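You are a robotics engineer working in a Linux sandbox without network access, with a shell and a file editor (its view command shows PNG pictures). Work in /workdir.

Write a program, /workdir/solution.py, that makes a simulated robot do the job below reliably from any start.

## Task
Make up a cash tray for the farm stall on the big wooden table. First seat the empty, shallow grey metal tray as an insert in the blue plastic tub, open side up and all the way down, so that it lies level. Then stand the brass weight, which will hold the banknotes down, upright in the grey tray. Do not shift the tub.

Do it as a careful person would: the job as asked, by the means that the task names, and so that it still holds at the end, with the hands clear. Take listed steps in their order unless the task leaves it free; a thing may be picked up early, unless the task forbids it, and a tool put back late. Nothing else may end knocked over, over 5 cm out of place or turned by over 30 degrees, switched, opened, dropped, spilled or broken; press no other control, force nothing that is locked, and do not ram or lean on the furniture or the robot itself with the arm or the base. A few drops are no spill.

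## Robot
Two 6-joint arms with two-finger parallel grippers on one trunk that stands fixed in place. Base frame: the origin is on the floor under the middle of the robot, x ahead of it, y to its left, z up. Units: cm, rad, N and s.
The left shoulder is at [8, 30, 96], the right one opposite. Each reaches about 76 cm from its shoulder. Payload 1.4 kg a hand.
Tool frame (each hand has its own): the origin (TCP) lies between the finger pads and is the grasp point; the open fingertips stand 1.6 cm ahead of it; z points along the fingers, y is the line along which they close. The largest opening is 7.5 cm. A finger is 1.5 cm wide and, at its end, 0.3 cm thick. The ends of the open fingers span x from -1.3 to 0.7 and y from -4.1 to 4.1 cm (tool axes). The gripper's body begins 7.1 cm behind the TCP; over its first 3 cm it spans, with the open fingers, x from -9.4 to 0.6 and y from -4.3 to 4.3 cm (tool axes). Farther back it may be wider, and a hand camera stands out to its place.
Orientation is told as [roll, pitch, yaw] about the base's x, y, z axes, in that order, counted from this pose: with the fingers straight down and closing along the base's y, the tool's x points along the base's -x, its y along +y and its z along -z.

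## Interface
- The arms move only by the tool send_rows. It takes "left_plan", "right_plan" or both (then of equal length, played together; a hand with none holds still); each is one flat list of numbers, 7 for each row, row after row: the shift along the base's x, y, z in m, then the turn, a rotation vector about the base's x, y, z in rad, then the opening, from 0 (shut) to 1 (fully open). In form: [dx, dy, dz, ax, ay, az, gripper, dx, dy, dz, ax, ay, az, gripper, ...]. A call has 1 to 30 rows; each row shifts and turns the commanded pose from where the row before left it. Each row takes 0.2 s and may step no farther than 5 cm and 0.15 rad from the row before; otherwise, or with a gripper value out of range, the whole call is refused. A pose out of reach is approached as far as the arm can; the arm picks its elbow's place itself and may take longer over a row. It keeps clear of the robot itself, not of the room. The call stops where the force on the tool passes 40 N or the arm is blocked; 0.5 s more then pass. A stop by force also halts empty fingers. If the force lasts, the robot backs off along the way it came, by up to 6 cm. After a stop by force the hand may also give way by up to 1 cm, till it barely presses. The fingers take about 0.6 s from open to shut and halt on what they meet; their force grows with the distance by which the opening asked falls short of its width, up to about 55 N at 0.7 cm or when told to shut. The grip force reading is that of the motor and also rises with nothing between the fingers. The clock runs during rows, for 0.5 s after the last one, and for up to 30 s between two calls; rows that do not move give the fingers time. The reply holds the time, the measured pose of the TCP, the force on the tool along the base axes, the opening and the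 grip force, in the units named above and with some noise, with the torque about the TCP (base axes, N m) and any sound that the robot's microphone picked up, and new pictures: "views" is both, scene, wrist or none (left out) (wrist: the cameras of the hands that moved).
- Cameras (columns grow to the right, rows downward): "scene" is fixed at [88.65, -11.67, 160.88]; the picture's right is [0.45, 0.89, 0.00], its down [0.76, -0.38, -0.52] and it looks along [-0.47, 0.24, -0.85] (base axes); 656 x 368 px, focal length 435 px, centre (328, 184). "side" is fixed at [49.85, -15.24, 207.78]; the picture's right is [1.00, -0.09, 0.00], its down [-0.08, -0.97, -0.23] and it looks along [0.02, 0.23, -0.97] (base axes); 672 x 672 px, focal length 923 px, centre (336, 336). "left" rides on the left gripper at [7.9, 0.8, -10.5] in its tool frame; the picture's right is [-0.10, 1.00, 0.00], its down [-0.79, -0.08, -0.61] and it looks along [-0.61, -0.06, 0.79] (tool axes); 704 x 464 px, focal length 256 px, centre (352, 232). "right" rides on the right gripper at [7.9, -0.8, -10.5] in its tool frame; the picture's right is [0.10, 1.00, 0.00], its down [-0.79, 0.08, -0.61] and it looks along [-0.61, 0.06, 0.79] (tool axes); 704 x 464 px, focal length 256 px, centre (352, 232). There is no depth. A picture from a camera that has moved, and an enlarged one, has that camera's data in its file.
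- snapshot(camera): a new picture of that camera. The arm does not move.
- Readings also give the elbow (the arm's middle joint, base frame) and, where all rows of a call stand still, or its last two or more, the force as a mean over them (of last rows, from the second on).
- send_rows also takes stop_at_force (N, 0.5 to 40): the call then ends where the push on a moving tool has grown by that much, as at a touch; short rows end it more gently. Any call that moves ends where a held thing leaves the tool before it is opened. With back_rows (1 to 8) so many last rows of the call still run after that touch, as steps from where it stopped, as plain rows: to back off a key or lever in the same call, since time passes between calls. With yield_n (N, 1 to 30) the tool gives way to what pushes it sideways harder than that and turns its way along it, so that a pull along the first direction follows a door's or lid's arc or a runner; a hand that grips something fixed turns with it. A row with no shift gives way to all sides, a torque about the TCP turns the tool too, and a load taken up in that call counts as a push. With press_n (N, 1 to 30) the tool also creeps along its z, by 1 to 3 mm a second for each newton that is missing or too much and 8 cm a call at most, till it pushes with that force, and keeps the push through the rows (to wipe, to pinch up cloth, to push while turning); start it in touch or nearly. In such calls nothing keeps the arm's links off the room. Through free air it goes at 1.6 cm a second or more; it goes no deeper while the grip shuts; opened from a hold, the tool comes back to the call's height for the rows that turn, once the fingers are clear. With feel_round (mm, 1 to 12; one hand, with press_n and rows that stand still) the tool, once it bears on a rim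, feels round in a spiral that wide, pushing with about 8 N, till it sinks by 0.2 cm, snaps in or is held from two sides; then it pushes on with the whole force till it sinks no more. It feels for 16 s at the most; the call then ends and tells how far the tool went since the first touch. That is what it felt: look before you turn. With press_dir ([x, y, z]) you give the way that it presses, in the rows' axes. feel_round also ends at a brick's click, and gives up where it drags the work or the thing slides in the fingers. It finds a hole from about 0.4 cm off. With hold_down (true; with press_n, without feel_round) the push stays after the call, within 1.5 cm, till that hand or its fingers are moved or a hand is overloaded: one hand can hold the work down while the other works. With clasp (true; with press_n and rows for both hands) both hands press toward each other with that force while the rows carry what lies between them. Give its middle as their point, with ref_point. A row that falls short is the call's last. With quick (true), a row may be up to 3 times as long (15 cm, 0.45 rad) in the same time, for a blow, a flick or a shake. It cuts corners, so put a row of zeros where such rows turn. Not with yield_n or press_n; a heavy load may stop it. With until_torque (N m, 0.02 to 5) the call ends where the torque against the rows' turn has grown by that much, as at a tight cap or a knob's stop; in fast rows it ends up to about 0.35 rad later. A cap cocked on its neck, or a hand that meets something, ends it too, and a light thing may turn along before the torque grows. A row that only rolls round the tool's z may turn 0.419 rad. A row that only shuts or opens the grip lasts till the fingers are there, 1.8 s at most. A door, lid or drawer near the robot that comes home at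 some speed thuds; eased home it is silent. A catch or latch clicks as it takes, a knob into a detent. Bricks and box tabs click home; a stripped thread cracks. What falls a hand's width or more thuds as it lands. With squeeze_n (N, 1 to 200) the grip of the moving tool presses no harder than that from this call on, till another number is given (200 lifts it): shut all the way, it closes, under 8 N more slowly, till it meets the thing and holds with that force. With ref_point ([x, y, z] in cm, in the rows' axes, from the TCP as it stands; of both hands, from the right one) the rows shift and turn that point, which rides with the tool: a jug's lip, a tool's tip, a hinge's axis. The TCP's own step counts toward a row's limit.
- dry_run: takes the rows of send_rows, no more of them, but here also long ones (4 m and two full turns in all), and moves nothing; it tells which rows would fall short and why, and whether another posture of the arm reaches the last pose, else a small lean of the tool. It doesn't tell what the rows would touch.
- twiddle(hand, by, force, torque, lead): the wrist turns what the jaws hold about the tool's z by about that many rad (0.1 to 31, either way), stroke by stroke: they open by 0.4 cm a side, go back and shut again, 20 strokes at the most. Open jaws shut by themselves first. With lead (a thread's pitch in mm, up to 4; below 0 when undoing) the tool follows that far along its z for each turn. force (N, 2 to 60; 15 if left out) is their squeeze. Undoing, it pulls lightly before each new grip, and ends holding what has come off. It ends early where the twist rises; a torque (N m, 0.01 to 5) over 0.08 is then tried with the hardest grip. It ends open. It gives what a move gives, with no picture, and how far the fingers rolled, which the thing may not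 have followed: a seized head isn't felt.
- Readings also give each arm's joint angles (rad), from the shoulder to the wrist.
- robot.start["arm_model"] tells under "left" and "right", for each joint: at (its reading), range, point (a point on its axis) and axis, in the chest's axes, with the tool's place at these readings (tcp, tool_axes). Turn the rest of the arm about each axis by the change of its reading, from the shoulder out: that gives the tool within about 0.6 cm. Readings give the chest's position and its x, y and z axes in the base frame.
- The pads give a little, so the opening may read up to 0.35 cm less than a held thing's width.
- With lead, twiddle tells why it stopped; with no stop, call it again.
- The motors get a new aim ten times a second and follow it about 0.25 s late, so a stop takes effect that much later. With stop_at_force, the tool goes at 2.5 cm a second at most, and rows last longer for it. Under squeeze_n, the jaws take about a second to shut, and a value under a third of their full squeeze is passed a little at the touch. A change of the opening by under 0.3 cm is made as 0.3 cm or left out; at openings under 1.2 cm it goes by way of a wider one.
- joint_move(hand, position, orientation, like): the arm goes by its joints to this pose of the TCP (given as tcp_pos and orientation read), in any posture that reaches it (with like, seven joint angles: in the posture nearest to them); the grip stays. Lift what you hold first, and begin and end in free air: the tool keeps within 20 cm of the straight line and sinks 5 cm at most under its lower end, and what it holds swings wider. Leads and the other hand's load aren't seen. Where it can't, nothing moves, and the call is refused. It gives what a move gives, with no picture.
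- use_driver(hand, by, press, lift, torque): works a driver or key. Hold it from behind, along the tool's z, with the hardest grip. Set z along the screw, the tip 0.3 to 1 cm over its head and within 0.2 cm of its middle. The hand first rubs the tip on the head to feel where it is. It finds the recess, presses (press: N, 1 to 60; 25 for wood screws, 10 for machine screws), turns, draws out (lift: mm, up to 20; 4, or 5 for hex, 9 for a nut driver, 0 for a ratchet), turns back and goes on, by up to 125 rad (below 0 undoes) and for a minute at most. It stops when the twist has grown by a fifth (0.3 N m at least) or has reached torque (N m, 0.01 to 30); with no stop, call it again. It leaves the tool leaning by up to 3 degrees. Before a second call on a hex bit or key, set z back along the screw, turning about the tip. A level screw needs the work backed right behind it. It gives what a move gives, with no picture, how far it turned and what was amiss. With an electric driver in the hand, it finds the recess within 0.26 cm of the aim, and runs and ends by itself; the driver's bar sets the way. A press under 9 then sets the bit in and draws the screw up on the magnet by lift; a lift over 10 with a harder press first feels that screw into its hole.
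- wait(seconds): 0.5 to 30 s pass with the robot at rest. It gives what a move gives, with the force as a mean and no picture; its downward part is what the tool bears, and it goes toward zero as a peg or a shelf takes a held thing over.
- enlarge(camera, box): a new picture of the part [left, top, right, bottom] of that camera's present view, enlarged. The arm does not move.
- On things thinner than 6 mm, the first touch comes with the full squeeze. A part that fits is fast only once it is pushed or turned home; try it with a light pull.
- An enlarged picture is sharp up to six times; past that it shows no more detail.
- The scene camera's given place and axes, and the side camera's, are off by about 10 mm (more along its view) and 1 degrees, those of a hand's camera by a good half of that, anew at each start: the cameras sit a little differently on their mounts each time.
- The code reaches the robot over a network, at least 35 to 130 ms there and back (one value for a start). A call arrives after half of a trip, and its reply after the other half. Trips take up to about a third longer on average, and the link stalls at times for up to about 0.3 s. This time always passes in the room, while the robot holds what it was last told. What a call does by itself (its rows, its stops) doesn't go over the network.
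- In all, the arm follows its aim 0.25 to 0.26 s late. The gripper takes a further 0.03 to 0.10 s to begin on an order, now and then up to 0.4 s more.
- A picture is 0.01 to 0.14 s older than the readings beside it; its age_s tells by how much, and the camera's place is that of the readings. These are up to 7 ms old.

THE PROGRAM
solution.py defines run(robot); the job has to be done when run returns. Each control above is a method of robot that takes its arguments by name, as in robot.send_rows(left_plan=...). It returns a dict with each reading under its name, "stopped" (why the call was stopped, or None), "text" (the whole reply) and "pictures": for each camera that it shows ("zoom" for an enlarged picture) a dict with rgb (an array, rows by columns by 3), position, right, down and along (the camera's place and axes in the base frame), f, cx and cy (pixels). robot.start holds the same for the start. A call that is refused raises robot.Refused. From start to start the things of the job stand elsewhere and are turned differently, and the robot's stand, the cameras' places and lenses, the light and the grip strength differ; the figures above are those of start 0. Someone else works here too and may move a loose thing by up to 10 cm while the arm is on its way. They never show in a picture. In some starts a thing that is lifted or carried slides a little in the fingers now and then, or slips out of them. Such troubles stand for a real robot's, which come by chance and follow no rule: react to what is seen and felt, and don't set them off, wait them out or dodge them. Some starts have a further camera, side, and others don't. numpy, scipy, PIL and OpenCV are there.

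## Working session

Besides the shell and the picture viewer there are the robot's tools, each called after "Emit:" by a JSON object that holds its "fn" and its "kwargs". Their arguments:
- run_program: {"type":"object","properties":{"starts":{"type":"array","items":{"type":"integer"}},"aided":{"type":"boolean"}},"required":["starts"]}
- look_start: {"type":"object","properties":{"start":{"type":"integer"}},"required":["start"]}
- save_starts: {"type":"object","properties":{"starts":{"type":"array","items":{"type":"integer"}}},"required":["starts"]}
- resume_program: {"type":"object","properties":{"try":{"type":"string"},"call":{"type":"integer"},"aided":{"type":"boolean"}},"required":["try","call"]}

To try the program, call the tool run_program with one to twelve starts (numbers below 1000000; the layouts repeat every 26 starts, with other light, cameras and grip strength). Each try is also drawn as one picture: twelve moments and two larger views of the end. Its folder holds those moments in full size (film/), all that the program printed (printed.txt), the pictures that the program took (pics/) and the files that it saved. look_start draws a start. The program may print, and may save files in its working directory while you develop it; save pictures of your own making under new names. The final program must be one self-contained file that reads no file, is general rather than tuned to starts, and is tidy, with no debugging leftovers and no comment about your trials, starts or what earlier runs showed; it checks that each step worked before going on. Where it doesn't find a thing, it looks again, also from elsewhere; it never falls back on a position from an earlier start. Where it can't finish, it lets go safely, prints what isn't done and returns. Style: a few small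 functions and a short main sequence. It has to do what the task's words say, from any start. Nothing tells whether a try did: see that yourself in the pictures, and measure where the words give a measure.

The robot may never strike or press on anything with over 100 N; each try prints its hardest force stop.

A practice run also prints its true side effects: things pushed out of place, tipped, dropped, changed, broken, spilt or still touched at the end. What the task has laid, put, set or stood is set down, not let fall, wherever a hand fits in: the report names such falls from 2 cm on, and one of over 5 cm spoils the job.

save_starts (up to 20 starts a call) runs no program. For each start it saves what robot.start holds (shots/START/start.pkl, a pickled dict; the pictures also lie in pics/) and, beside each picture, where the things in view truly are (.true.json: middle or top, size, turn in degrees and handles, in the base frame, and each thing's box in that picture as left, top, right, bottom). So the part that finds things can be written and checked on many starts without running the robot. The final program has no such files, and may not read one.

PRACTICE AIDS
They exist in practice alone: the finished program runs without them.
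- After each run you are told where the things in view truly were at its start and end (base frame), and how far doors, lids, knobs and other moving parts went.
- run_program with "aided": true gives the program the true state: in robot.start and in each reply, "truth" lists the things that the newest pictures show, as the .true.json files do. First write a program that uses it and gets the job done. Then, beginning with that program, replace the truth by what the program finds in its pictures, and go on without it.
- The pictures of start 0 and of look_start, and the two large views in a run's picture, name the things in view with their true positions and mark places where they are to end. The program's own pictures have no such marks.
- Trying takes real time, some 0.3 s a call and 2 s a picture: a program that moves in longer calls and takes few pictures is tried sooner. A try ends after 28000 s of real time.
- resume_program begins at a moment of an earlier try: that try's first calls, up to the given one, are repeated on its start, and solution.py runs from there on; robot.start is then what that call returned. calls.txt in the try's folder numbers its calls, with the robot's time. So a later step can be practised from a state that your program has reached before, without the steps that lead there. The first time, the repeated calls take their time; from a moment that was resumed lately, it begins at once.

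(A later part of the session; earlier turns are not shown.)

```bash
cd /workdir; grep -n "" runs/015_start62/out.txt | grep -v "grasp \[" | cut -c1-175 | sed -n 15,135p
```

```text
15:   move right z=100.0 calls 2 err [-0.09 0.15 -0.06][0.0 0.3 0.1] lead [-0.20 0.16 -0.00][0.2 -0.2 0.2] m 8.6
16:PLAN tray call 22 left tcp [-7.3 0.0 2.2] r=47.6 yaw,lean,tilt=[-31 20 0] m=10.1 -> rest [0.7 0.0 0.4] tip 0 cpu 0.1
17:   move left z=91.0 calls 1 err [-0.07 0.15 0.37][0.0 -1.1 0.6] lead [-0.07 -0.21 -0.36][-0.0 0.7 -0.7] m 7.4
18:   move left z=88.2 calls 2 err [-0.14 -0.03 -0.27][0.1 0.5 -0.2] lead [-0.06 -0.14 -0.39][-0.3 0.2 -0.4] m 8.4
19: LOOK 0 call 28 t=36.8 cpu 1.7 left tub:0.81/0.86/0.69 tray:0.77/0.63/0.70 hand+[-0.45 0.05 -0.52][-4.3 0.6 0.1] w=3.25
20:      tub [57.17 6.39 80.00] yaw 23.7 tilt 0.0 | err [-0.73 -0.41 -0.00] yaw -0.3 T tilt None
21:      tray [57.77 29.38 80.00] yaw 51.3 tilt 0.0 | err [-0.73 -0.62 0.00] yaw -0.7 T tilt 0
22:   move left z=84.5 calls 3 err [-0.10 0.07 -0.24][0.2 0.2 0.1] lead [0.07 -0.03 -0.20][0.1 0.2 -0.2] m 8.9
23: LOOK 1 call 34 t=41.7 cpu 2.2 left tub:0.81/0.86/0.67 tray:0.78/0.63/0.70 hand+[0.01 0.03 -0.05][0.2 -0.1 -0.6] w=3.25
24:      tub [57.17 6.39 80.00] yaw 23.8 tilt 0.0 | err [-0.73 -0.41 -0.00] yaw -0.2 T tilt None
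25:      tray [57.77 29.39 80.00] yaw 51.5 tilt 0.0 | err [-0.73 -0.61 0.00] yaw -0.5 T tilt 0
26:   move left z=82.2 calls 2 err [0.03 0.04 -0.09][0.1 -0.2 -0.1] lead [-0.21 0.01 -0.56][-0.4 0.6 0.4] m 9.7
27: LOOK 2 call 39 t=46.2 cpu 2.2 left tub:0.81/0.86/0.60 tray:0.78/0.29/0.65 hand+[-0.02 0.01 0.04][0.2 -0.1 -0.1] w=3.25
28:      tub [57.17 6.40 80.00] yaw 23.7 tilt 0.0 | err [-0.73 -0.40 -0.00] yaw -0.3 T tilt None
29:      tray [57.74 29.42 80.00] yaw 51.3 tilt 0.0 | err [-0.76 -0.58 0.00] yaw -0.7 T tilt 0
30:   move left z=82.2 calls 0 err [0.05 0.01 -0.05][0.4 -0.3 -0.1] lead [-0.28 -0.03 -0.58][-0.4 0.7 0.4] m 9.7
31:   grip 0 -> 0.25 drift [0.01 -0.02 0.05][-0.1 -0.1 0.0] at z=82.21
32:   move left z=83.2 calls 6 err [0.08 -0.04 0.10][-0.2 -0.3 0.0] lead [0.58 0.12 1.30][0.2 -2.1 -0.2] m 9.3
33:   move left z=85.7 calls 3 err [0.04 -0.03 0.10][0.0 0.0 -0.1] lead [0.59 0.11 1.37][0.1 -2.5 0.0] m 8.5
34: LOOK 3 call 52 t=57.6 cpu 2.1 left tub:0.82/0.83/0.72 tray:0.77/0.34/0.60 hand+[0.05 0.01 -0.17][0.0 -0.0 0.0] w=0.25
35:      tub [57.18 6.40 80.00] yaw 23.7 tilt 0.0 | err [-0.72 -0.40 -0.00] yaw -0.3 T tilt None
36:      tray [57.92 29.30 83.47] yaw 50.9 tilt 0.5 | err [-0.69 -0.70 0.07] yaw -0.1 T tilt 0
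38:   STOPPED stopped in row 5 (left hand): the held thing left the tool; the commanded pose is now the measured one
39:PRINT the tray slipped out of the fingers; looking again
40:   grip 1.0 -> 1.0 drift [0.00 -0.04 -0.11][0.0 0.2 -0.0] at z=89.72
41:   move left z=91.3 calls 2 err [0.04 0.01 -0.21][0.0 0.2 -0.0] lead [0.03 0.08 0.64][0.0 -0.7 0.2] m 6.4
42:   move left z=97.3 calls 1 err [-0.09 -0.07 1.00][-0.1 -1.2 -0.2] lead [0.12 0.15 -0.36][0.2 0.5 0.4] m 3.4
43:   move left z=100.0 calls 2 err [-0.09 0.05 -0.05][-0.3 -0.1 0.1] lead [-0.20 -0.11 0.01][0.3 0.3 0.7] m 10.0
44:FIND call 61 tub [57.09 6.35 80.00] yaw 23.7 tilt 0.0 | err [-0.81 -0.45 0.00] yaw -0.3 T tilt None
45:FIND call 61 tray [57.00 28.53 80.00] yaw 51.9 tilt 0.0 | err [-0.90 -0.57 0.00] yaw -0.1 T tilt 0
46:FIND call 61 weight [52.38 -8.66 80.00] yaw 0.0 tilt 0.0 | err [-0.62 -0.26 -0.05] yaw 8.0 T tilt 0
47:EXAMINE call 63 tray [57.14 28.49 80.00] yaw 51.6 tilt 0.0 | err [-0.76 -0.61 0.00] yaw -0.4 T tilt 0 axis [0.00 0.00 1.00] cpu 1.6
48:PLAN tray call 63 left tcp [-7.3 0.0 2.2] r=47.1 yaw,lean,tilt=[-30 25 0] m=11.8 -> rest [0.7 0.0 0.4] tip 0 cpu 0.1
49:   move left z=91.0 calls 1 err [-0.29 0.32 0.28][0.7 -0.6 1.2] lead [0.07 -0.23 -0.27][-0.2 0.6 -0.5] m 8.8
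50:   move left z=88.2 calls 2 err [-0.01 -0.10 -0.02][0.0 0.1 0.0] lead [-0.04 -0.14 -0.61][-0.2 0.5 -0.6] m 9.8
51: LOOK 4 call 69 t=79.1 cpu 2.0 left tub:0.82/0.87/0.69 tray:0.76/0.68/0.75 hand+[0.16 0.22 -0.02][-0.0 -0.0 0.6] w=3.2
52:      tub [57.16 6.40 80.00] yaw 23.6 tilt 0.0 | err [-0.74 -0.40 -0.00] yaw -0.4 T tilt None
53:      tray [57.14 28.46 80.00] yaw 51.7 tilt 0.0 | err [-0.76 -0.64 0.00] yaw -0.3 T tilt 0
54:   move left z=84.5 calls 1 err [0.04 0.07 0.10][0.1 -0.1 0.0] lead [-0.16 -0.26 -0.70][-0.3 0.7 -0.6] m 11.2
55: LOOK 5 call 73 t=82.8 cpu 2.4 left tub:0.82/0.87/0.66 tray:0.77/0.69/0.67 hand+[0.13 0.03 0.02][0.1 -0.2 -0.2] w=3.2
56:      tub [57.17 6.40 80.00] yaw 23.7 tilt 0.0 | err [-0.73 -0.40 -0.00] yaw -0.3 T tilt None
57:      tray [57.15 28.47 80.00] yaw 51.8 tilt 0.0 | err [-0.75 -0.63 0.00] yaw -0.2 T tilt 0
58:   move left z=82.2 calls 1 err [-0.11 0.01 -0.07][-0.1 0.3 -0.1] lead [-0.13 -0.26 -0.62][-0.3 0.4 -0.4] m 11.9
59: LOOK 6 call 77 t=86.7 cpu 2.3 left tub:0.82/0.87/0.60 tray:0.77/0.72/0.61 hand+[0.05 0.00 0.04][0.1 -0.3 0.0] w=3.2
60:      tub [57.16 6.40 80.00] yaw 23.6 tilt 0.0 | err [-0.74 -0.40 -0.00] yaw -0.4 T tilt None
61:      tray [57.15 28.47 80.00] yaw 51.8 tilt 0.0 | err [-0.75 -0.63 0.00] yaw -0.2 T tilt 0
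62:   move left z=82.2 calls 0 err [-0.08 0.01 -0.03][0.0 0.1 -0.2] lead [-0.20 -0.27 -0.62][-0.4 0.5 -0.4] m 11.9
63:   grip 0 -> 0.25 drift [-0.03 -0.04 0.04][-0.2 -0.0 -0.1] at z=82.21
64:   move left z=83.2 calls 5 err [0.04 -0.08 0.12][-0.2 -0.1 -0.1] lead [0.78 -0.11 1.44][-0.0 -2.8 -0.2] m 11.5
65:   STOPPED stopped in row 3 (left hand): the held thing left the tool; the commanded pose is now the measured one
66:PRINT the tray slipped out of the fingers; looking again
67:   grip 1.0 -> 1.0 drift [-0.09 -0.02 -0.15][-0.1 0.3 -0.1] at z=85.65
68:   move left z=87.3 calls 2 err [0.00 0.01 0.11][0.0 -0.2 0.1] lead [0.36 0.05 0.92][0.1 -1.3 0.1] m 10.2
69:   move left z=93.3 calls 1 err [0.14 0.01 -0.11][-0.1 -0.5 0.0] lead [0.22 0.04 1.03][0.2 -0.8 0.1] m 7.5
70:   move left z=100.0 calls 2 err [-0.34 -0.16 -0.10][-0.5 0.6 0.3] lead [0.01 0.03 -0.00][0.3 -0.2 0.6] m 9.9
71:FIND call 92 tub [57.09 6.35 80.00] yaw 23.7 tilt 0.0 | err [-0.81 -0.45 0.00] yaw -0.3 T tilt None
72:FIND call 92 tray [56.68 27.90 80.00] yaw 51.4 tilt 0.0 | err [-0.82 -0.60 0.00] yaw 0.4 T tilt 0
73:FIND call 92 weight [52.37 -8.70 80.00] yaw 0.1 tilt 0.0 | err [-0.63 -0.30 -0.05] yaw 8.1 T tilt 0
74:EXAMINE call 94 tray [56.75 27.88 80.00] yaw 51.0 tilt 0.0 | err [-0.75 -0.62 0.00] yaw 0.0 T tilt 0 axis [0.00 0.00 1.00] cpu 1.8
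75:PLAN tray call 94 left tcp [-7.3 0.0 2.2] r=46.8 yaw,lean,tilt=[-29 25 0] m=12.1 -> rest [0.7 0.0 0.4] tip 0 cpu 0.1
76:   move left z=91.0 calls 1 err [0.03 0.25 0.33][-0.1 -0.9 1.1] lead [-0.00 -0.23 -0.33][0.2 0.5 -0.5] m 9.1
77:   move left z=88.2 calls 2 err [0.04 -0.03 0.13][0.0 0.0 -0.2] lead [-0.09 -0.23 -0.65][-0.1 0.6 -0.4] m 10.1
78: LOOK 7 call 100 t=113.3 cpu 2.4 left tub:0.82/0.87/0.69 tray:0.77/0.66/0.73 hand+[0.01 0.07 -0.06][-0.0 0.2 0.1] w=3.2
79:      tub [57.16 6.40 80.00] yaw 23.6 tilt 0.0 | err [-0.74 -0.40 -0.00] yaw -0.4 T tilt None
80:      tray [56.76 27.85 80.00] yaw 51.2 tilt 0.0 | err [-0.74 -0.65 0.00] yaw 0.2 T tilt 0
81:   move left z=84.5 calls 1 err [0.07 -0.08 0.08][-0.1 0.1 -0.3] lead [-0.18 -0.18 -0.68][-0.1 0.5 -0.1] m 11.5
82: LOOK 8 call 104 t=117.4 cpu 2.4 left tub:0.82/0.87/0.66 tray:0.77/0.68/0.66 hand+[0.04 -0.09 -0.12][0.2 -0.1 -0.3] w=3.2
83:      tub [57.17 6.40 80.00] yaw 23.7 tilt 0.0 | err [-0.73 -0.40 -0.00] yaw -0.3 T tilt None
84:      tray [56.76 27.86 80.00] yaw 51.1 tilt 0.0 | err [-0.74 -0.64 0.00] yaw 0.1 T tilt 0
85:   move left z=82.2 calls 1 err [-0.02 -0.05 0.08][-0.2 -0.1 -0.4] lead [-0.16 -0.03 -0.66][0.1 0.7 0.3] m 12.2
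86: LOOK 9 call 108 t=121.3 cpu 2.3 left tub:0.82/0.87/0.61 tray:0.77/0.71/0.59 hand+[-0.00 -0.17 0.02][0.1 -0.1 -0.2] w=3.2
87:      tub [57.17 6.40 80.00] yaw 23.6 tilt 0.0 | err [-0.73 -0.40 -0.00] yaw -0.4 T tilt None
88:      tray [56.78 27.88 80.00] yaw 51.2 tilt 0.0 | err [-0.72 -0.62 0.00] yaw 0.2 T tilt 0
89:   move left z=82.2 calls 2 err [-0.09 -0.11 -0.04][-0.2 -0.1 -0.0] lead [0.00 0.24 -0.58][0.5 1.0 0.5] m 11.9
90:   grip 0 -> 0.25 drift [0.08 0.09 0.01][0.3 -0.0 0.1] at z=82.17
91:   move left z=83.2 calls 6 err [0.01 -0.05 -0.02][-0.1 0.1 0.1] lead [0.70 0.08 1.47][0.2 -2.5 0.0] m 11.7
92:   move left z=85.7 calls 2 err [-0.11 0.03 -0.12][0.0 0.2 0.1] lead [0.94 0.03 1.78][0.3 -3.1 -0.2] m 10.9
93: LOOK 10 call 122 t=133.5 cpu 1.7 left tub:0.83/0.85/0.69 tray:0.79/0.81/0.59 hand+[0.02 -0.04 -0.14][0.2 0.3 -0.2] w=0.25
94:      tub [57.17 6.40 80.00] yaw 23.6 tilt 0.0 | err [-0.73 -0.40 -0.00] yaw -0.4 T tilt None
95:      tray [56.62 27.80 83.19] yaw 51.2 tilt 0.1 | err [-0.68 -0.70 0.09] yaw 0.2 T tilt 0
97:   move left z=90.2 calls 3 err [0.04 -0.03 0.26][0.1 -0.4 -0.3] lead [0.37 0.31 1.16][0.5 -1.7 0.1] m 8.8
98: LOOK 11 call 128 t=138.7 cpu 2.1 left tub:0.84/0.82/0.72 tray:0.81/0.82/0.53 hand+[0.10 -0.03 -0.01][-0.1 0.1 0.1] w=0.25
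99:      tub [57.16 6.40 80.00] yaw 23.6 tilt 0.0 | err [-0.74 -0.40 -0.00] yaw -0.4 T tilt None
100:      tray [56.95 27.80 88.26] yaw 50.9 tilt 0.1 | err [-0.65 -0.60 0.06] yaw -0.1 T tilt 0
102:PLAN tray call 128 left tcp [-7.3 -0.0 2.2] r=47.1 yaw,lean,tilt=[-29 25 0] m=8.9 -> rest [0.7 -0.0 0.4] tip 0 cpu 0.1 r=52.2 yaw,lean,tilt=[-36 25 0] m=6.5
103:   STOPPED stopped in row 8 (left hand): the held thing left the tool; the commanded pose is now the measured one
104:PRINT the tray slipped out of the fingers; looking again
105:   grip 1.0 -> 1.0 drift [0.00 0.01 0.03][0.0 0.0 0.0] at z=91.92
106:   move left z=93.4 calls 2 err [0.03 0.00 0.14][-0.0 -0.2 0.1] lead [0.02 -0.09 0.00][0.0 0.2 -0.1] m 4.8
107:   move left z=99.4 calls 1 err [-0.05 0.03 0.42][-0.2 -0.5 0.1] lead [0.07 -0.12 -0.42][0.2 0.8 -0.1] m 1.7
108:   move left z=100.0 calls 2 err [-0.07 0.07 -0.10][-0.1 0.1 0.0] lead [-0.24 -0.10 0.01][0.2 0.0 0.9] m 10.1
109:FIND call 137 tub [57.55 3.66 80.00] yaw 27.3 tilt 0.0 | err [-0.75 -0.44 0.00] yaw 0.3 T tilt None
110:FIND call 137 tray [55.68 17.01 80.00] yaw 31.9 tilt 0.0 | err [-0.72 -0.29 0.00] yaw -0.1 T tilt 0
111:FIND call 137 weight [52.38 -8.64 80.00] yaw 0.0 tilt 0.0 | err [-0.62 -0.24 -0.05] yaw 8.0 T tilt 0
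112:EXAMINE call 139 tray [55.71 16.88 80.00] yaw 32.2 tilt 0.0 | err [-0.69 -0.42 0.00] yaw 0.2 T tilt 0 axis [0.00 0.00 1.00] cpu 1.3
113:PLAN tray call 139 left tcp [-7.3 0.0 2.2] r=46.7 yaw,lean,tilt=[-36 30 0] m=13.6 -> rest [0.7 0.0 0.4] tip 0 cpu 0.1
114:   move left z=91.0 calls 1 err [-0.41 0.33 0.30][0.2 -0.4 1.5] lead [0.20 -0.17 -0.29][-0.0 0.3 -0.6] m 10.8
115:   move left z=88.2 calls 2 err [-0.19 0.01 -0.44][0.3 0.4 -0.4] lead [0.05 -0.08 -0.19][-0.3 0.2 -0.3] m 11.7
116: LOOK 12 call 145 t=162.1 cpu 2.7 left tub:0.82/0.88/0.65 tray:0.69/0.67/0.68 weight:0.75/0.00/0.04 hand+[0.36 0.94 0.02][-1.3 0.2 0.4] w=3.2
117:      tub [57.61 3.73 80.00] yaw 27.3 tilt 0.0 | err [-0.69 -0.37 -0.00] yaw 0.3 T tilt None
118:      tray [55.70 16.89 80.00] yaw 31.4 tilt 0.0 | err [-0.70 -0.41 0.00] yaw -0.6 T tilt 0
119:   move left z=84.5 calls 2 err [0.01 -0.00 -0.02][0.0 0.0 0.0] lead [-0.14 0.04 -0.76][0.6 0.5 -0.2] m 12.9
120: LOOK 13 call 150 t=167.2 cpu 2.9 left tub:0.82/0.88/0.61 tray:0.71/0.67/0.63 weight:0.74/0.00/0.00 hand+[0.08 0.09 -0.01][0.2 -0.3 -0.1] w=3.2
121:      tub [57.61 3.73 80.00] yaw 27.3 tilt 0.0 | err [-0.69 -0.37 -0.00] yaw 0.3 T tilt None
122:      tray [55.72 16.90 80.00] yaw 31.3 tilt 0.0 | err [-0.68 -0.40 0.00] yaw -0.7 T tilt 0
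123:   move left z=82.2 calls 1 err [-0.01 -0.02 0.00][0.2 -0.2 -0.1] lead [-0.18 0.07 -0.76][0.4 0.7 -0.1] m 13.5
124: LOOK 14 call 154 t=171.6 cpu 2.7 left tub:0.82/0.88/0.61 tray:0.71/0.68/0.60 weight:0.75/0.00/0.00 hand+[0.05 0.01 0.01][0.3 -0.2 0.1] w=3.2
125:      tub [57.61 3.74 80.00] yaw 27.3 tilt 0.0 | err [-0.69 -0.36 -0.00] yaw 0.3 T tilt None
126:      tray [55.73 16.90 80.00] yaw 31.4 tilt 0.0 | err [-0.67 -0.40 0.00] yaw -0.6 T tilt 0
127:   move left z=82.2 calls 0 err [0.02 -0.01 0.02][0.4 -0.4 -0.1] lead [-0.24 0.09 -0.77][0.3 0.8 -0.1] m 13.5
128:   grip 0 -> 0.25 drift [-0.01 0.04 -0.01][-0.2 -0.1 0.1] at z=82.19
129:   move left z=83.2 calls 5 err [-0.12 0.02 0.13][0.1 0.3 -0.1] lead [1.00 -0.36 1.24][-0.9 -3.0 0.1] m 13.2
130:   move left z=85.7 calls 2 err [0.02 -0.01 -0.02][-0.1 0.1 0.1] lead [1.00 -0.46 1.83][-0.8 -3.2 -0.0] m 12.1
131: LOOK 15 call 165 t=181.7 cpu 2.3 left tub:0.82/0.86/0.73 tray:0.68/0.71/0.64 weight:0.72/0.00/0.14 hand+[-0.03 -0.09 -0.13][0.3 0.3 -0.5] w=0.25
132:      tub [58.26 3.36 80.00] yaw 24.1 tilt 0.0 | err [-0.74 -0.34 -0.00] yaw 0.1 T tilt None
133:      tray [55.78 16.70 83.40] yaw 30.9 tilt 0.4 | err [-0.62 -0.50 0.10] yaw -0.1 T tilt 0
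135:   move left z=90.2 calls 3 err [0.06 -0.02 0.17][-0.0 -0.1 0.1] lead [0.59 -0.14 1.44][-0.5 -2.6 -0.2] m 10.3
136: LOOK 16 call 171 t=187.5 cpu 2.7 left tub:0.83/0.89/0.60 tray:0.69/0.77/0.56 weight:0.73/0.00/0.33 hand+[0.10 -0.24 -0.03][0.3 0.2 0.1] w=0.25
137:      tub [58.35 3.29 80.00] yaw 23.4 tilt 0.0 | err [-0.75 -0.41 -0.00] yaw 0.4 T tilt None
138:      tray [55.86 16.69 88.14] yaw 31.7 tilt 0.3 | err [-0.64 -0.52 0.04] yaw -0.3 T tilt 1
140:PLAN tray call 171 left tcp [-7.3 0.1 2.1] r=46.9 yaw,lean,tilt=[-37 29 0] m=10.4 -> rest [0.7 -0.0 0.4] tip 0 cpu 0.1 r=54.8 yaw,lean,tilt=[-34 29 0] m=5.8
```

View /workdir/runs/015_start62/film.png

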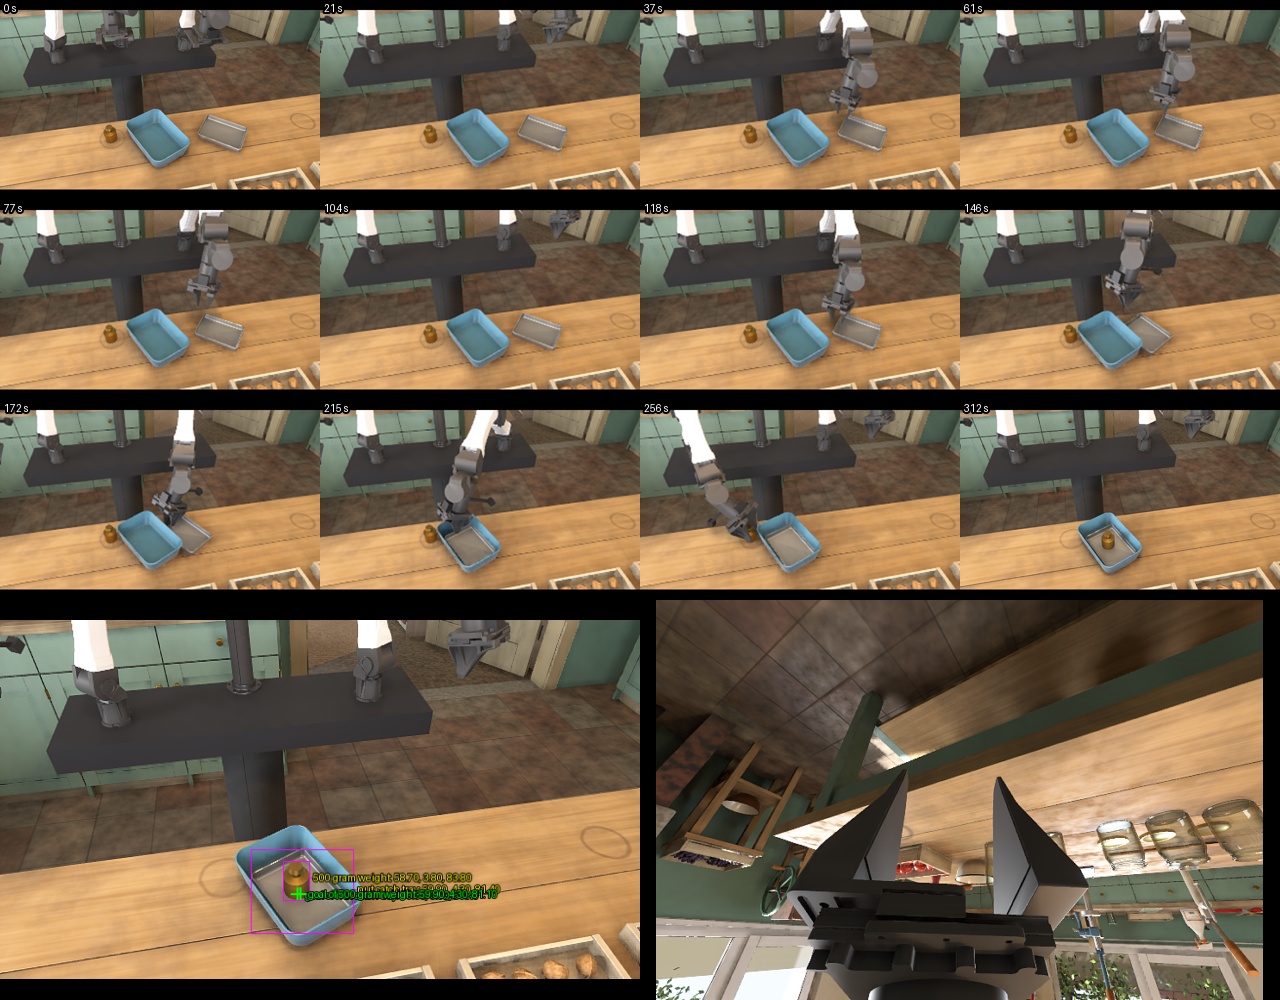

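```bash
cd /workdir; grep -n "" runs/015_start61/out.txt | awk '/PLAN weight/{f=1} f' | grep -v "grasp \[\|      tray\|FIND.*t[ur]" | cut -c1-175 | sed -n 1,75p; grep "standup\|grip 0\|STOPPED\|EXAM" runs/015_start61/out.txt | cut -c1-150 | tail -32
```

```text
75:PLAN weight call 90 right tcp [0.0 0.0 2.4] r=51.5 yaw,lean,tilt=[29 40 -0] m=13.4 -> rest [0.0 0.0 0.3] tip 0 cpu 0.3
76:   move left z=91.0 calls 1 err [0.13 -0.01 0.18][-0.1 -0.3 -0.0] lead [0.08 -0.07 0.60][-0.1 -0.5 -0.1] m 2.6
77:   move left z=100.0 calls 2 err [-0.24 -0.03 -0.02][-0.1 0.5 0.3] lead [-0.11 -0.14 -0.05][-0.1 -0.1 0.2] m 9.1
78:   move right z=91.0 calls 1 err [-0.35 -0.31 0.10][-0.3 0.1 -0.4] lead [0.30 0.36 -0.17][0.3 -0.2 0.5] m 10.6
79:   move right z=89.9 calls 2 err [0.17 -0.02 0.03][0.0 -0.4 0.0] lead [-0.06 0.38 -0.48][0.3 0.5 0.5] m 11.0
80: LOOK 10 call 99 t=116.1 cpu 1.9 right tub:0.83/0.00/0.68 tray:0.76/0.00/0.15 weight:0.72/0.48/0.76 hand+[0.11 -0.09 0.12][0.7 0.6 -0.4] w=7.5
82:      weight [57.27 -24.07 80.00] yaw -0.6 tilt 0.0 | err [0.57 -0.37 -0.05] yaw -52.6 T tilt 0
83:   move right z=86.9 calls 3 err [0.03 -0.07 -0.17][-0.2 0.1 0.2] lead [-0.02 0.08 -0.29][-0.2 0.1 0.1] m 12.3
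84: LOOK 11 call 105 t=121.3 cpu 1.8 right tub:0.83/0.00/0.68 tray:0.76/0.00/0.00 weight:0.74/0.00/0.70 hand+[-0.12 0.15 -0.14][0.0 0.3 0.2] w=7.5
86:      weight [57.25 -24.07 80.00] yaw -0.7 tilt 0.0 | err [0.55 -0.37 -0.05] yaw -52.7 T tilt 0
87:   move right z=82.4 calls 2 err [-0.04 0.07 0.06][-0.0 -0.2 0.2] lead [-0.14 -0.07 -0.78][-0.1 0.7 -0.3] m 13.8
88: LOOK 12 call 110 t=125.8 cpu 1.6 right tub:0.84/0.00/0.76 tray:0.75/0.00/0.00 weight:0.75/0.00/0.60 hand+[-0.10 -0.06 -0.08][-0.2 -0.1 -0.3] w=7.5
90:      weight [57.27 -24.04 80.00] yaw -0.9 tilt 0.0 | err [0.57 -0.34 -0.05] yaw -52.9 T tilt 0
91:   move right z=82.4 calls 0 err [-0.17 -0.02 -0.02][-0.3 -0.3 0.0] lead [-0.07 -0.05 -0.71][-0.1 0.8 -0.3] m 13.8
92:   grip 0 -> 4.26 drift [0.03 0.08 0.00][0.1 0.1 -0.2] at z=82.38
93:   move right z=83.4 calls 6 err [-0.51 -0.04 -0.52][-0.3 1.6 -0.2] lead [2.23 0.32 3.77][0.9 -7.0 0.5] m 13.2
94:   move right z=85.9 calls 2 err [0.03 -0.07 0.05][-0.3 0.1 -0.3] lead [2.11 0.55 4.18][1.5 -7.3 1.1] m 12.3
95: LOOK 13 call 122 t=136.4 cpu 1.7 right tub:0.85/0.00/0.64 tray:0.75/0.00/0.00 weight:0.65/0.00/0.62 hand+[-0.03 -0.12 -0.23][0.0 -0.0 0.2] w=4.26
97:      weight [57.34 -24.23 83.38] yaw -0.9 tilt 0.3 | err [0.64 -0.32 0.13] yaw -52.9 T tilt 1
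99:   STOPPED stopped in row 5 (right hand): the held thing left the tool; the commanded pose is now the measured one
100:PRINT the weight slipped out of the fingers; looking again
101:   grip 1.0 -> 0.99 drift [0.00 -0.09 -0.04][-0.0 -0.0 -0.0] at z=92.96
102:   move right z=94.5 calls 2 err [0.03 -0.06 0.03][-0.0 0.3 -0.1] lead [0.12 0.19 0.93][0.1 -1.1 0.1] m 10.1
103:   move right z=100.5 calls 1 err [0.01 0.12 0.06][0.0 -0.3 0.0] lead [0.11 0.07 0.87][0.1 -0.8 0.0] m 7.1
104:   move right z=100.0 calls 2 err [-0.18 0.12 0.12][0.2 0.4 -0.3] lead [-0.12 -0.02 -0.32][0.3 0.0 -0.2] m 8.7
107:FIND call 131 weight [54.69 -21.10 80.00] yaw 0.1 tilt 0.0 | err [1.29 -1.10 0.75] yaw -38.9 T tilt 90
108:EXAMINE call 133 weight [55.85 -22.69 82.15] yaw 128.8 tilt 90.0 | err [0.60 -0.39 -0.05] yaw 89.8 T tilt 90 axis [-0.63 0.78 0.00] cpu 1.4
109:PLAN standup right r=47.5 yaw,lean,tilt=[-66 42 5] m=11.8
110:   move right z=91.0 calls 1 err [-0.16 -0.07 -0.11][0.5 -0.1 0.0] lead [0.11 -0.04 -0.21][-0.4 0.3 -0.2] m 9.1
111:   move right z=90.3 calls 1 err [-0.10 -0.03 0.05][-0.0 0.1 0.1] lead [0.21 -0.01 -0.26][-0.4 0.2 -0.3] m 9.1
112: LOOK 14 call 138 t=156.9 cpu 1.4 right tub:0.84/0.64/0.00 tray:0.73/0.00/0.00 weight:0.67/0.00/0.66 hand+[-0.15 -1.15 0.66][-2.2 0.3 -0.2] w=5.76
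114:      weight [55.75 -22.71 82.15] yaw -61.5 tilt 90.0 | err [0.51 -0.40 -0.05] yaw 79.5 T tilt 90
115:   move right z=87.3 calls 3 err [0.03 0.05 -0.17][0.2 0.1 0.1] lead [-0.12 0.25 -0.25][0.4 0.1 0.2] m 10.4
116: LOOK 15 call 144 t=161.6 cpu 1.7 right tub:0.86/0.64/0.00 tray:0.75/0.00/0.00 weight:0.70/0.00/0.64 hand+[-0.05 0.15 -0.14][0.2 0.1 -0.2] w=5.76
118:      weight [55.72 -22.73 82.15] yaw 144.8 tilt 90.0 | err [0.46 -0.43 -0.05] yaw -74.2 T tilt 90
119:   move right z=82.8 calls 2 err [-0.10 -0.02 -0.13][0.0 0.1 0.2] lead [-0.10 -0.08 -0.61][-0.4 0.7 0.3] m 12.0
120: LOOK 16 call 149 t=165.9 cpu 1.4 right tub:0.86/0.67/0.00 tray:0.75/0.00/0.00 weight:0.67/0.00/0.77 hand+[-0.02 0.24 -0.21][0.1 0.1 0.0] w=5.76
122:      weight [55.68 -22.70 82.15] yaw 128.1 tilt 90.0 | err [0.40 -0.43 -0.05] yaw 89.1 T tilt 90
123:   move right z=82.8 calls 3 err [-0.22 -0.13 -0.39][-0.3 0.6 -0.0] lead [0.47 0.07 0.82][0.7 -1.3 -0.2] m 12.1
124:   grip 0 -> 2.52 drift [0.26 0.14 0.32][0.5 -0.8 0.0] at z=82.74
125:   STOPPED stopped in row 2 (right hand): the held thing left the tool; the commanded pose is now the measured one
126:PRINT the weight slipped out of the fingers; looking again
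127:   grip 1.0 -> 0.99 drift [0.00 0.00 0.01][0.0 0.0 0.0] at z=83.85
128:   move right z=85.3 calls 2 err [0.01 -0.05 0.10][-0.1 0.1 -0.0] lead [0.33 0.24 0.89][0.6 -1.1 -0.1] m 11.1
129:   move right z=91.3 calls 1 err [0.16 0.11 -0.07][0.1 0.3 -0.2] lead [0.17 0.13 0.96][0.5 -1.4 0.1] m 8.9
130:   move right z=100.0 calls 2 err [0.08 -0.11 0.50][-0.6 -0.4 0.1] lead [-0.20 0.21 -0.34][0.7 0.1 0.3] m 8.5
133:FIND call 162 weight [55.09 -21.42 80.00] yaw 0.0 tilt 0.0 | err [1.29 -1.12 0.85] yaw -37.0 T tilt 90
134:EXAMINE call 164 weight [56.17 -23.02 82.15] yaw 127.3 tilt 90.0 | err [0.58 -0.38 0.05] yaw -89.7 T tilt 90 axis [-0.61 0.80 0.00] cpu 1.4
135:PLAN standup right r=47.9 yaw,lean,tilt=[-67 42 5] m=11.1
136:   move right z=91.0 calls 1 err [-0.39 -0.18 -0.05][0.9 0.5 0.4] lead [0.10 0.12 -0.29][-0.6 0.1 -0.1] m 8.7
137:   move right z=90.3 calls 1 err [-0.01 -0.09 -0.04][-0.2 0.2 -0.2] lead [0.11 0.20 -0.25][-0.4 -0.1 0.1] m 8.5
138: LOOK 17 call 169 t=192.2 cpu 1.4 right tub:0.87/0.61/0.00 tray:0.74/0.00/0.00 weight:0.67/0.00/0.63 hand+[0.07 -0.15 0.29][-0.4 -0.2 0.2] w=5.76
140:      weight [56.08 -23.03 82.15] yaw -55.6 tilt 90.0 | err [0.50 -0.38 0.05] yaw 87.4 T tilt 90
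141:   move right z=87.3 calls 2 err [0.02 -0.05 -0.07][-0.0 -0.0 -0.4] lead [-0.22 0.17 -0.68][-0.3 0.7 0.2] m 9.8
142: LOOK 18 call 174 t=196.2 cpu 1.4 right tub:0.87/0.62/0.00 tray:0.77/0.00/0.00 weight:0.69/0.00/0.63 hand+[-0.07 0.19 -0.07][0.1 0.0 0.0] w=5.76
144:      weight [56.08 -23.04 82.15] yaw -121.7 tilt 90.0 | err [0.48 -0.40 0.05] yaw 21.3 T tilt 90
145:   move right z=82.8 calls 1 err [-0.01 0.09 0.12][0.0 -0.2 -0.2] lead [-0.19 -0.06 -0.78][-0.3 0.9 0.4] m 11.2
146: LOOK 19 call 178 t=199.5 cpu 1.4 right tub:0.86/0.62/0.00 tray:0.77/0.00/0.00 weight:0.67/0.00/0.78 hand+[-0.05 0.21 -0.24][0.0 0.1 -0.1] w=5.76
148:      weight [56.00 -23.04 82.15] yaw 129.6 tilt 90.0 | err [0.40 -0.41 0.05] yaw -87.4 T tilt 90
149:   move right z=82.8 calls 3 err [-0.32 -0.16 -0.33][-0.3 0.9 -0.2] lead [0.39 0.20 0.70][0.8 -1.2 0.1] m 11.4
150:   grip 0 -> 1.44 drift [0.33 0.54 0.66][0.8 -1.0 0.3] at z=83.15
151:PRINT the weight slipped out of the fingers; looking again
152:   grip 1.0 -> 0.99 drift [-0.05 -0.05 0.04][-0.1 0.2 -0.0] at z=83.30
153:   move right z=84.8 calls 2 err [0.04 -0.09 0.06][-0.0 0.1 -0.1] lead [0.26 -0.13 0.74][0.3 -0.9 -0.1] m 10.7
154:   move right z=90.8 calls 1 err [0.04 -0.10 -0.12][-0.0 0.3 -0.2] lead [0.22 -0.03 0.86][0.4 -1.2 0.1] m 8.6
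155:   move right z=91.0 calls 1 err [0.13 0.03 0.10][-0.0 -0.2 0.1] lead [0.09 -0.06 0.76][0.4 -1.0 -0.0] m 8.4
156:   move right z=100.0 calls 2 err [-0.02 -0.07 0.51][-0.2 -0.5 -0.3] lead [-0.11 0.15 -0.49][0.6 0.1 0.4] m 8.5
159:FIND call 192 weight [55.05 -21.95 80.00] yaw 0.1 tilt 0.0 | err [0.65 -1.25 0.85] yaw -22.9 T tilt 90
160:EXAMINE call 194 weight [56.20 -23.76 82.15] yaw 113.2 tilt 90.0 | err [0.64 -0.35 0.05] yaw -89.8 T tilt 90 axis [-0.39 0.92 0.00] cpu 1.1
161:PLAN standup right r=49.3 yaw,lean,tilt=[100 6 -5] m=4.9
162:   move right z=91.0 calls 1 err [-0.10 -0.20 0.18][0.7 0.1 -0.4] lead [-0.09 0.19 -0.67][-0.5 0.4 0.8] m 2.4
163:   move right z=90.5 calls 2 err [-0.16 -0.00 -0.57][-0.0 0.7 0.0] lead [-0.01 0.12 -0.28][-0.5 -0.2 0.6] m 2.6
164: LOOK 20 call 200 t=227.2 cpu 1.8 right tub:0.86/0.42/0.78 tray:0.68/0.00/0.51 weight:0.50/0.00/0.77 hand+[-0.51 0.60 -0.42][-1.2 2.9 -0.3] w=5.76
166:      weight [56.08 -23.76 82.15] yaw -151.8 tilt 90.0 | err [0.53 -0.34 0.05] yaw 5.2 T tilt 90
167:   move right z=87.5 calls 3 err [-0.04 -0.06 -0.05][-0.1 0.1 0.2] lead [0.27 -0.09 0.75][0.4 -1.3 -0.1] m 4.5
EXAMINE call 225 weight [55.88 -23.79 82.15] yaw 107.4 tilt 90.0 | err [0.59 -0.37 0.05] yaw 88.4 T tilt 90 axis [-0.30 0.95 0.00] cpu 1.4
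PLAN standup right r=49.5 yaw,lean,tilt=[94 12 -5] m=5.5
   grip 0 -> 2.49 drift [-0.08 0.10 0.09][0.0 0.2 0.0] at z=83.01
   STOPPED stopped in row 2 (right hand): the held thing left the tool; the commanded pose is now the measured one
EXAMINE call 253 weight [55.67 -23.79 82.15] yaw 102.6 tilt 90.0 | err [0.63 -0.42 0.05] yaw 88.6 T tilt 90 axis [-0.22 0.98 0.00] cpu 1.0
PLAN standup right r=49.7 yaw,lean,tilt=[89 12 -5] m=5.3
   grip 0 -> 2.46 drift [-0.01 -0.15 -0.15][-0.1 0.4 -0.1] at z=83.01
   STOPPED stopped in row 2 (right hand): the held thing left the tool; the commanded pose is now the measured one
EXAMINE call 283 weight [55.53 -23.76 82.15] yaw 98.9 tilt 90.0 | err [0.58 -0.44 0.05] yaw 88.9 T tilt 90 axis [-0.15 0.99 0.00] cpu 1.1
PLAN standup right r=50.0 yaw,lean,tilt=[86 12 -5] m=5.3
   grip 0 -> 2.55 drift [-0.01 -0.06 -0.28][-0.3 0.3 -0.3] at z=82.78
   STOPPED stopped in row 1 (right hand): the held thing left the tool; the commanded pose is now the measured one
EXAMINE call 320 weight [55.63 -23.54 82.15] yaw 96.4 tilt 90.0 | err [0.60 -0.41 -0.05] yaw 89.4 T tilt 90 axis [-0.11 0.99 0.00] cpu 1.0
PLAN standup right r=50.3 yaw,lean,tilt=[83 12 -5] m=4.9
   grip 0 -> 2.55 drift [-0.04 -0.04 -0.09][-0.2 -0.0 -0.3] at z=82.82
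   STOPPED stopped in row 1 (right hand): the held thing left the tool; the commanded pose is now the measured one
EXAMINE call 356 weight [55.25 -23.19 82.15] yaw 94.0 tilt 90.0 | err [0.54 -0.35 -0.05] yaw 89.0 T tilt 90 axis [-0.07 1.00 0.00] cpu 0.8
PLAN standup right r=50.3 yaw,lean,tilt=[80 12 -5] m=5.0
   grip 0 -> 2.55 drift [-0.16 -0.20 -0.29][-0.3 0.3 -0.2] at z=82.76
   STOPPED stopped in row 3 (right hand): the held thing left the tool; the commanded pose is now the measured one
EXAMINE call 394 weight [54.83 -22.67 82.15] yaw 99.8 tilt 90.0 | err [0.63 -0.37 -0.05] yaw 88.8 T tilt 90 axis [-0.17 0.99 0.00] cpu 0.8
PLAN standup right r=49.5 yaw,lean,tilt=[85 12 -5] m=5.6
   grip 0 -> 2.52 drift [-0.10 -0.06 -0.04][-0.2 0.3 -0.2] at z=82.86
   STOPPED stopped in row 2 (right hand): the held thing left the tool; the commanded pose is now the measured one
EXAMINE call 424 weight [54.35 -22.56 82.15] yaw 92.7 tilt 90.0 | err [0.61 -0.41 0.05] yaw 89.7 T tilt 90 axis [-0.05 1.00 0.00] cpu 0.8
PLAN standup right r=49.7 yaw,lean,tilt=[78 12 -5] m=5.6
   grip 0 -> 2.55 drift [-0.05 0.07 -0.25][0.1 0.1 0.2] at z=82.77
   STOPPED stopped in row 1 (right hand): the held thing left the tool; the commanded pose is now the measured one
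EXAMINE call 457 weight [54.57 -22.59 82.15] yaw 91.3 tilt 90.0 | err [0.60 -0.44 -0.05] yaw 89.3 T tilt 90 axis [-0.02 1.00 0.00] cpu 0.8
PLAN standup right r=50.0 yaw,lean,tilt=[77 12 -5] m=5.3
   grip 0 -> 2.43 drift [-0.02 -0.01 -0.02][-0.0 0.2 0.0] at z=83.13
   STOPPED stopped in row 2 (right hand): the held thing left the tool; the commanded pose is now the measured one
```

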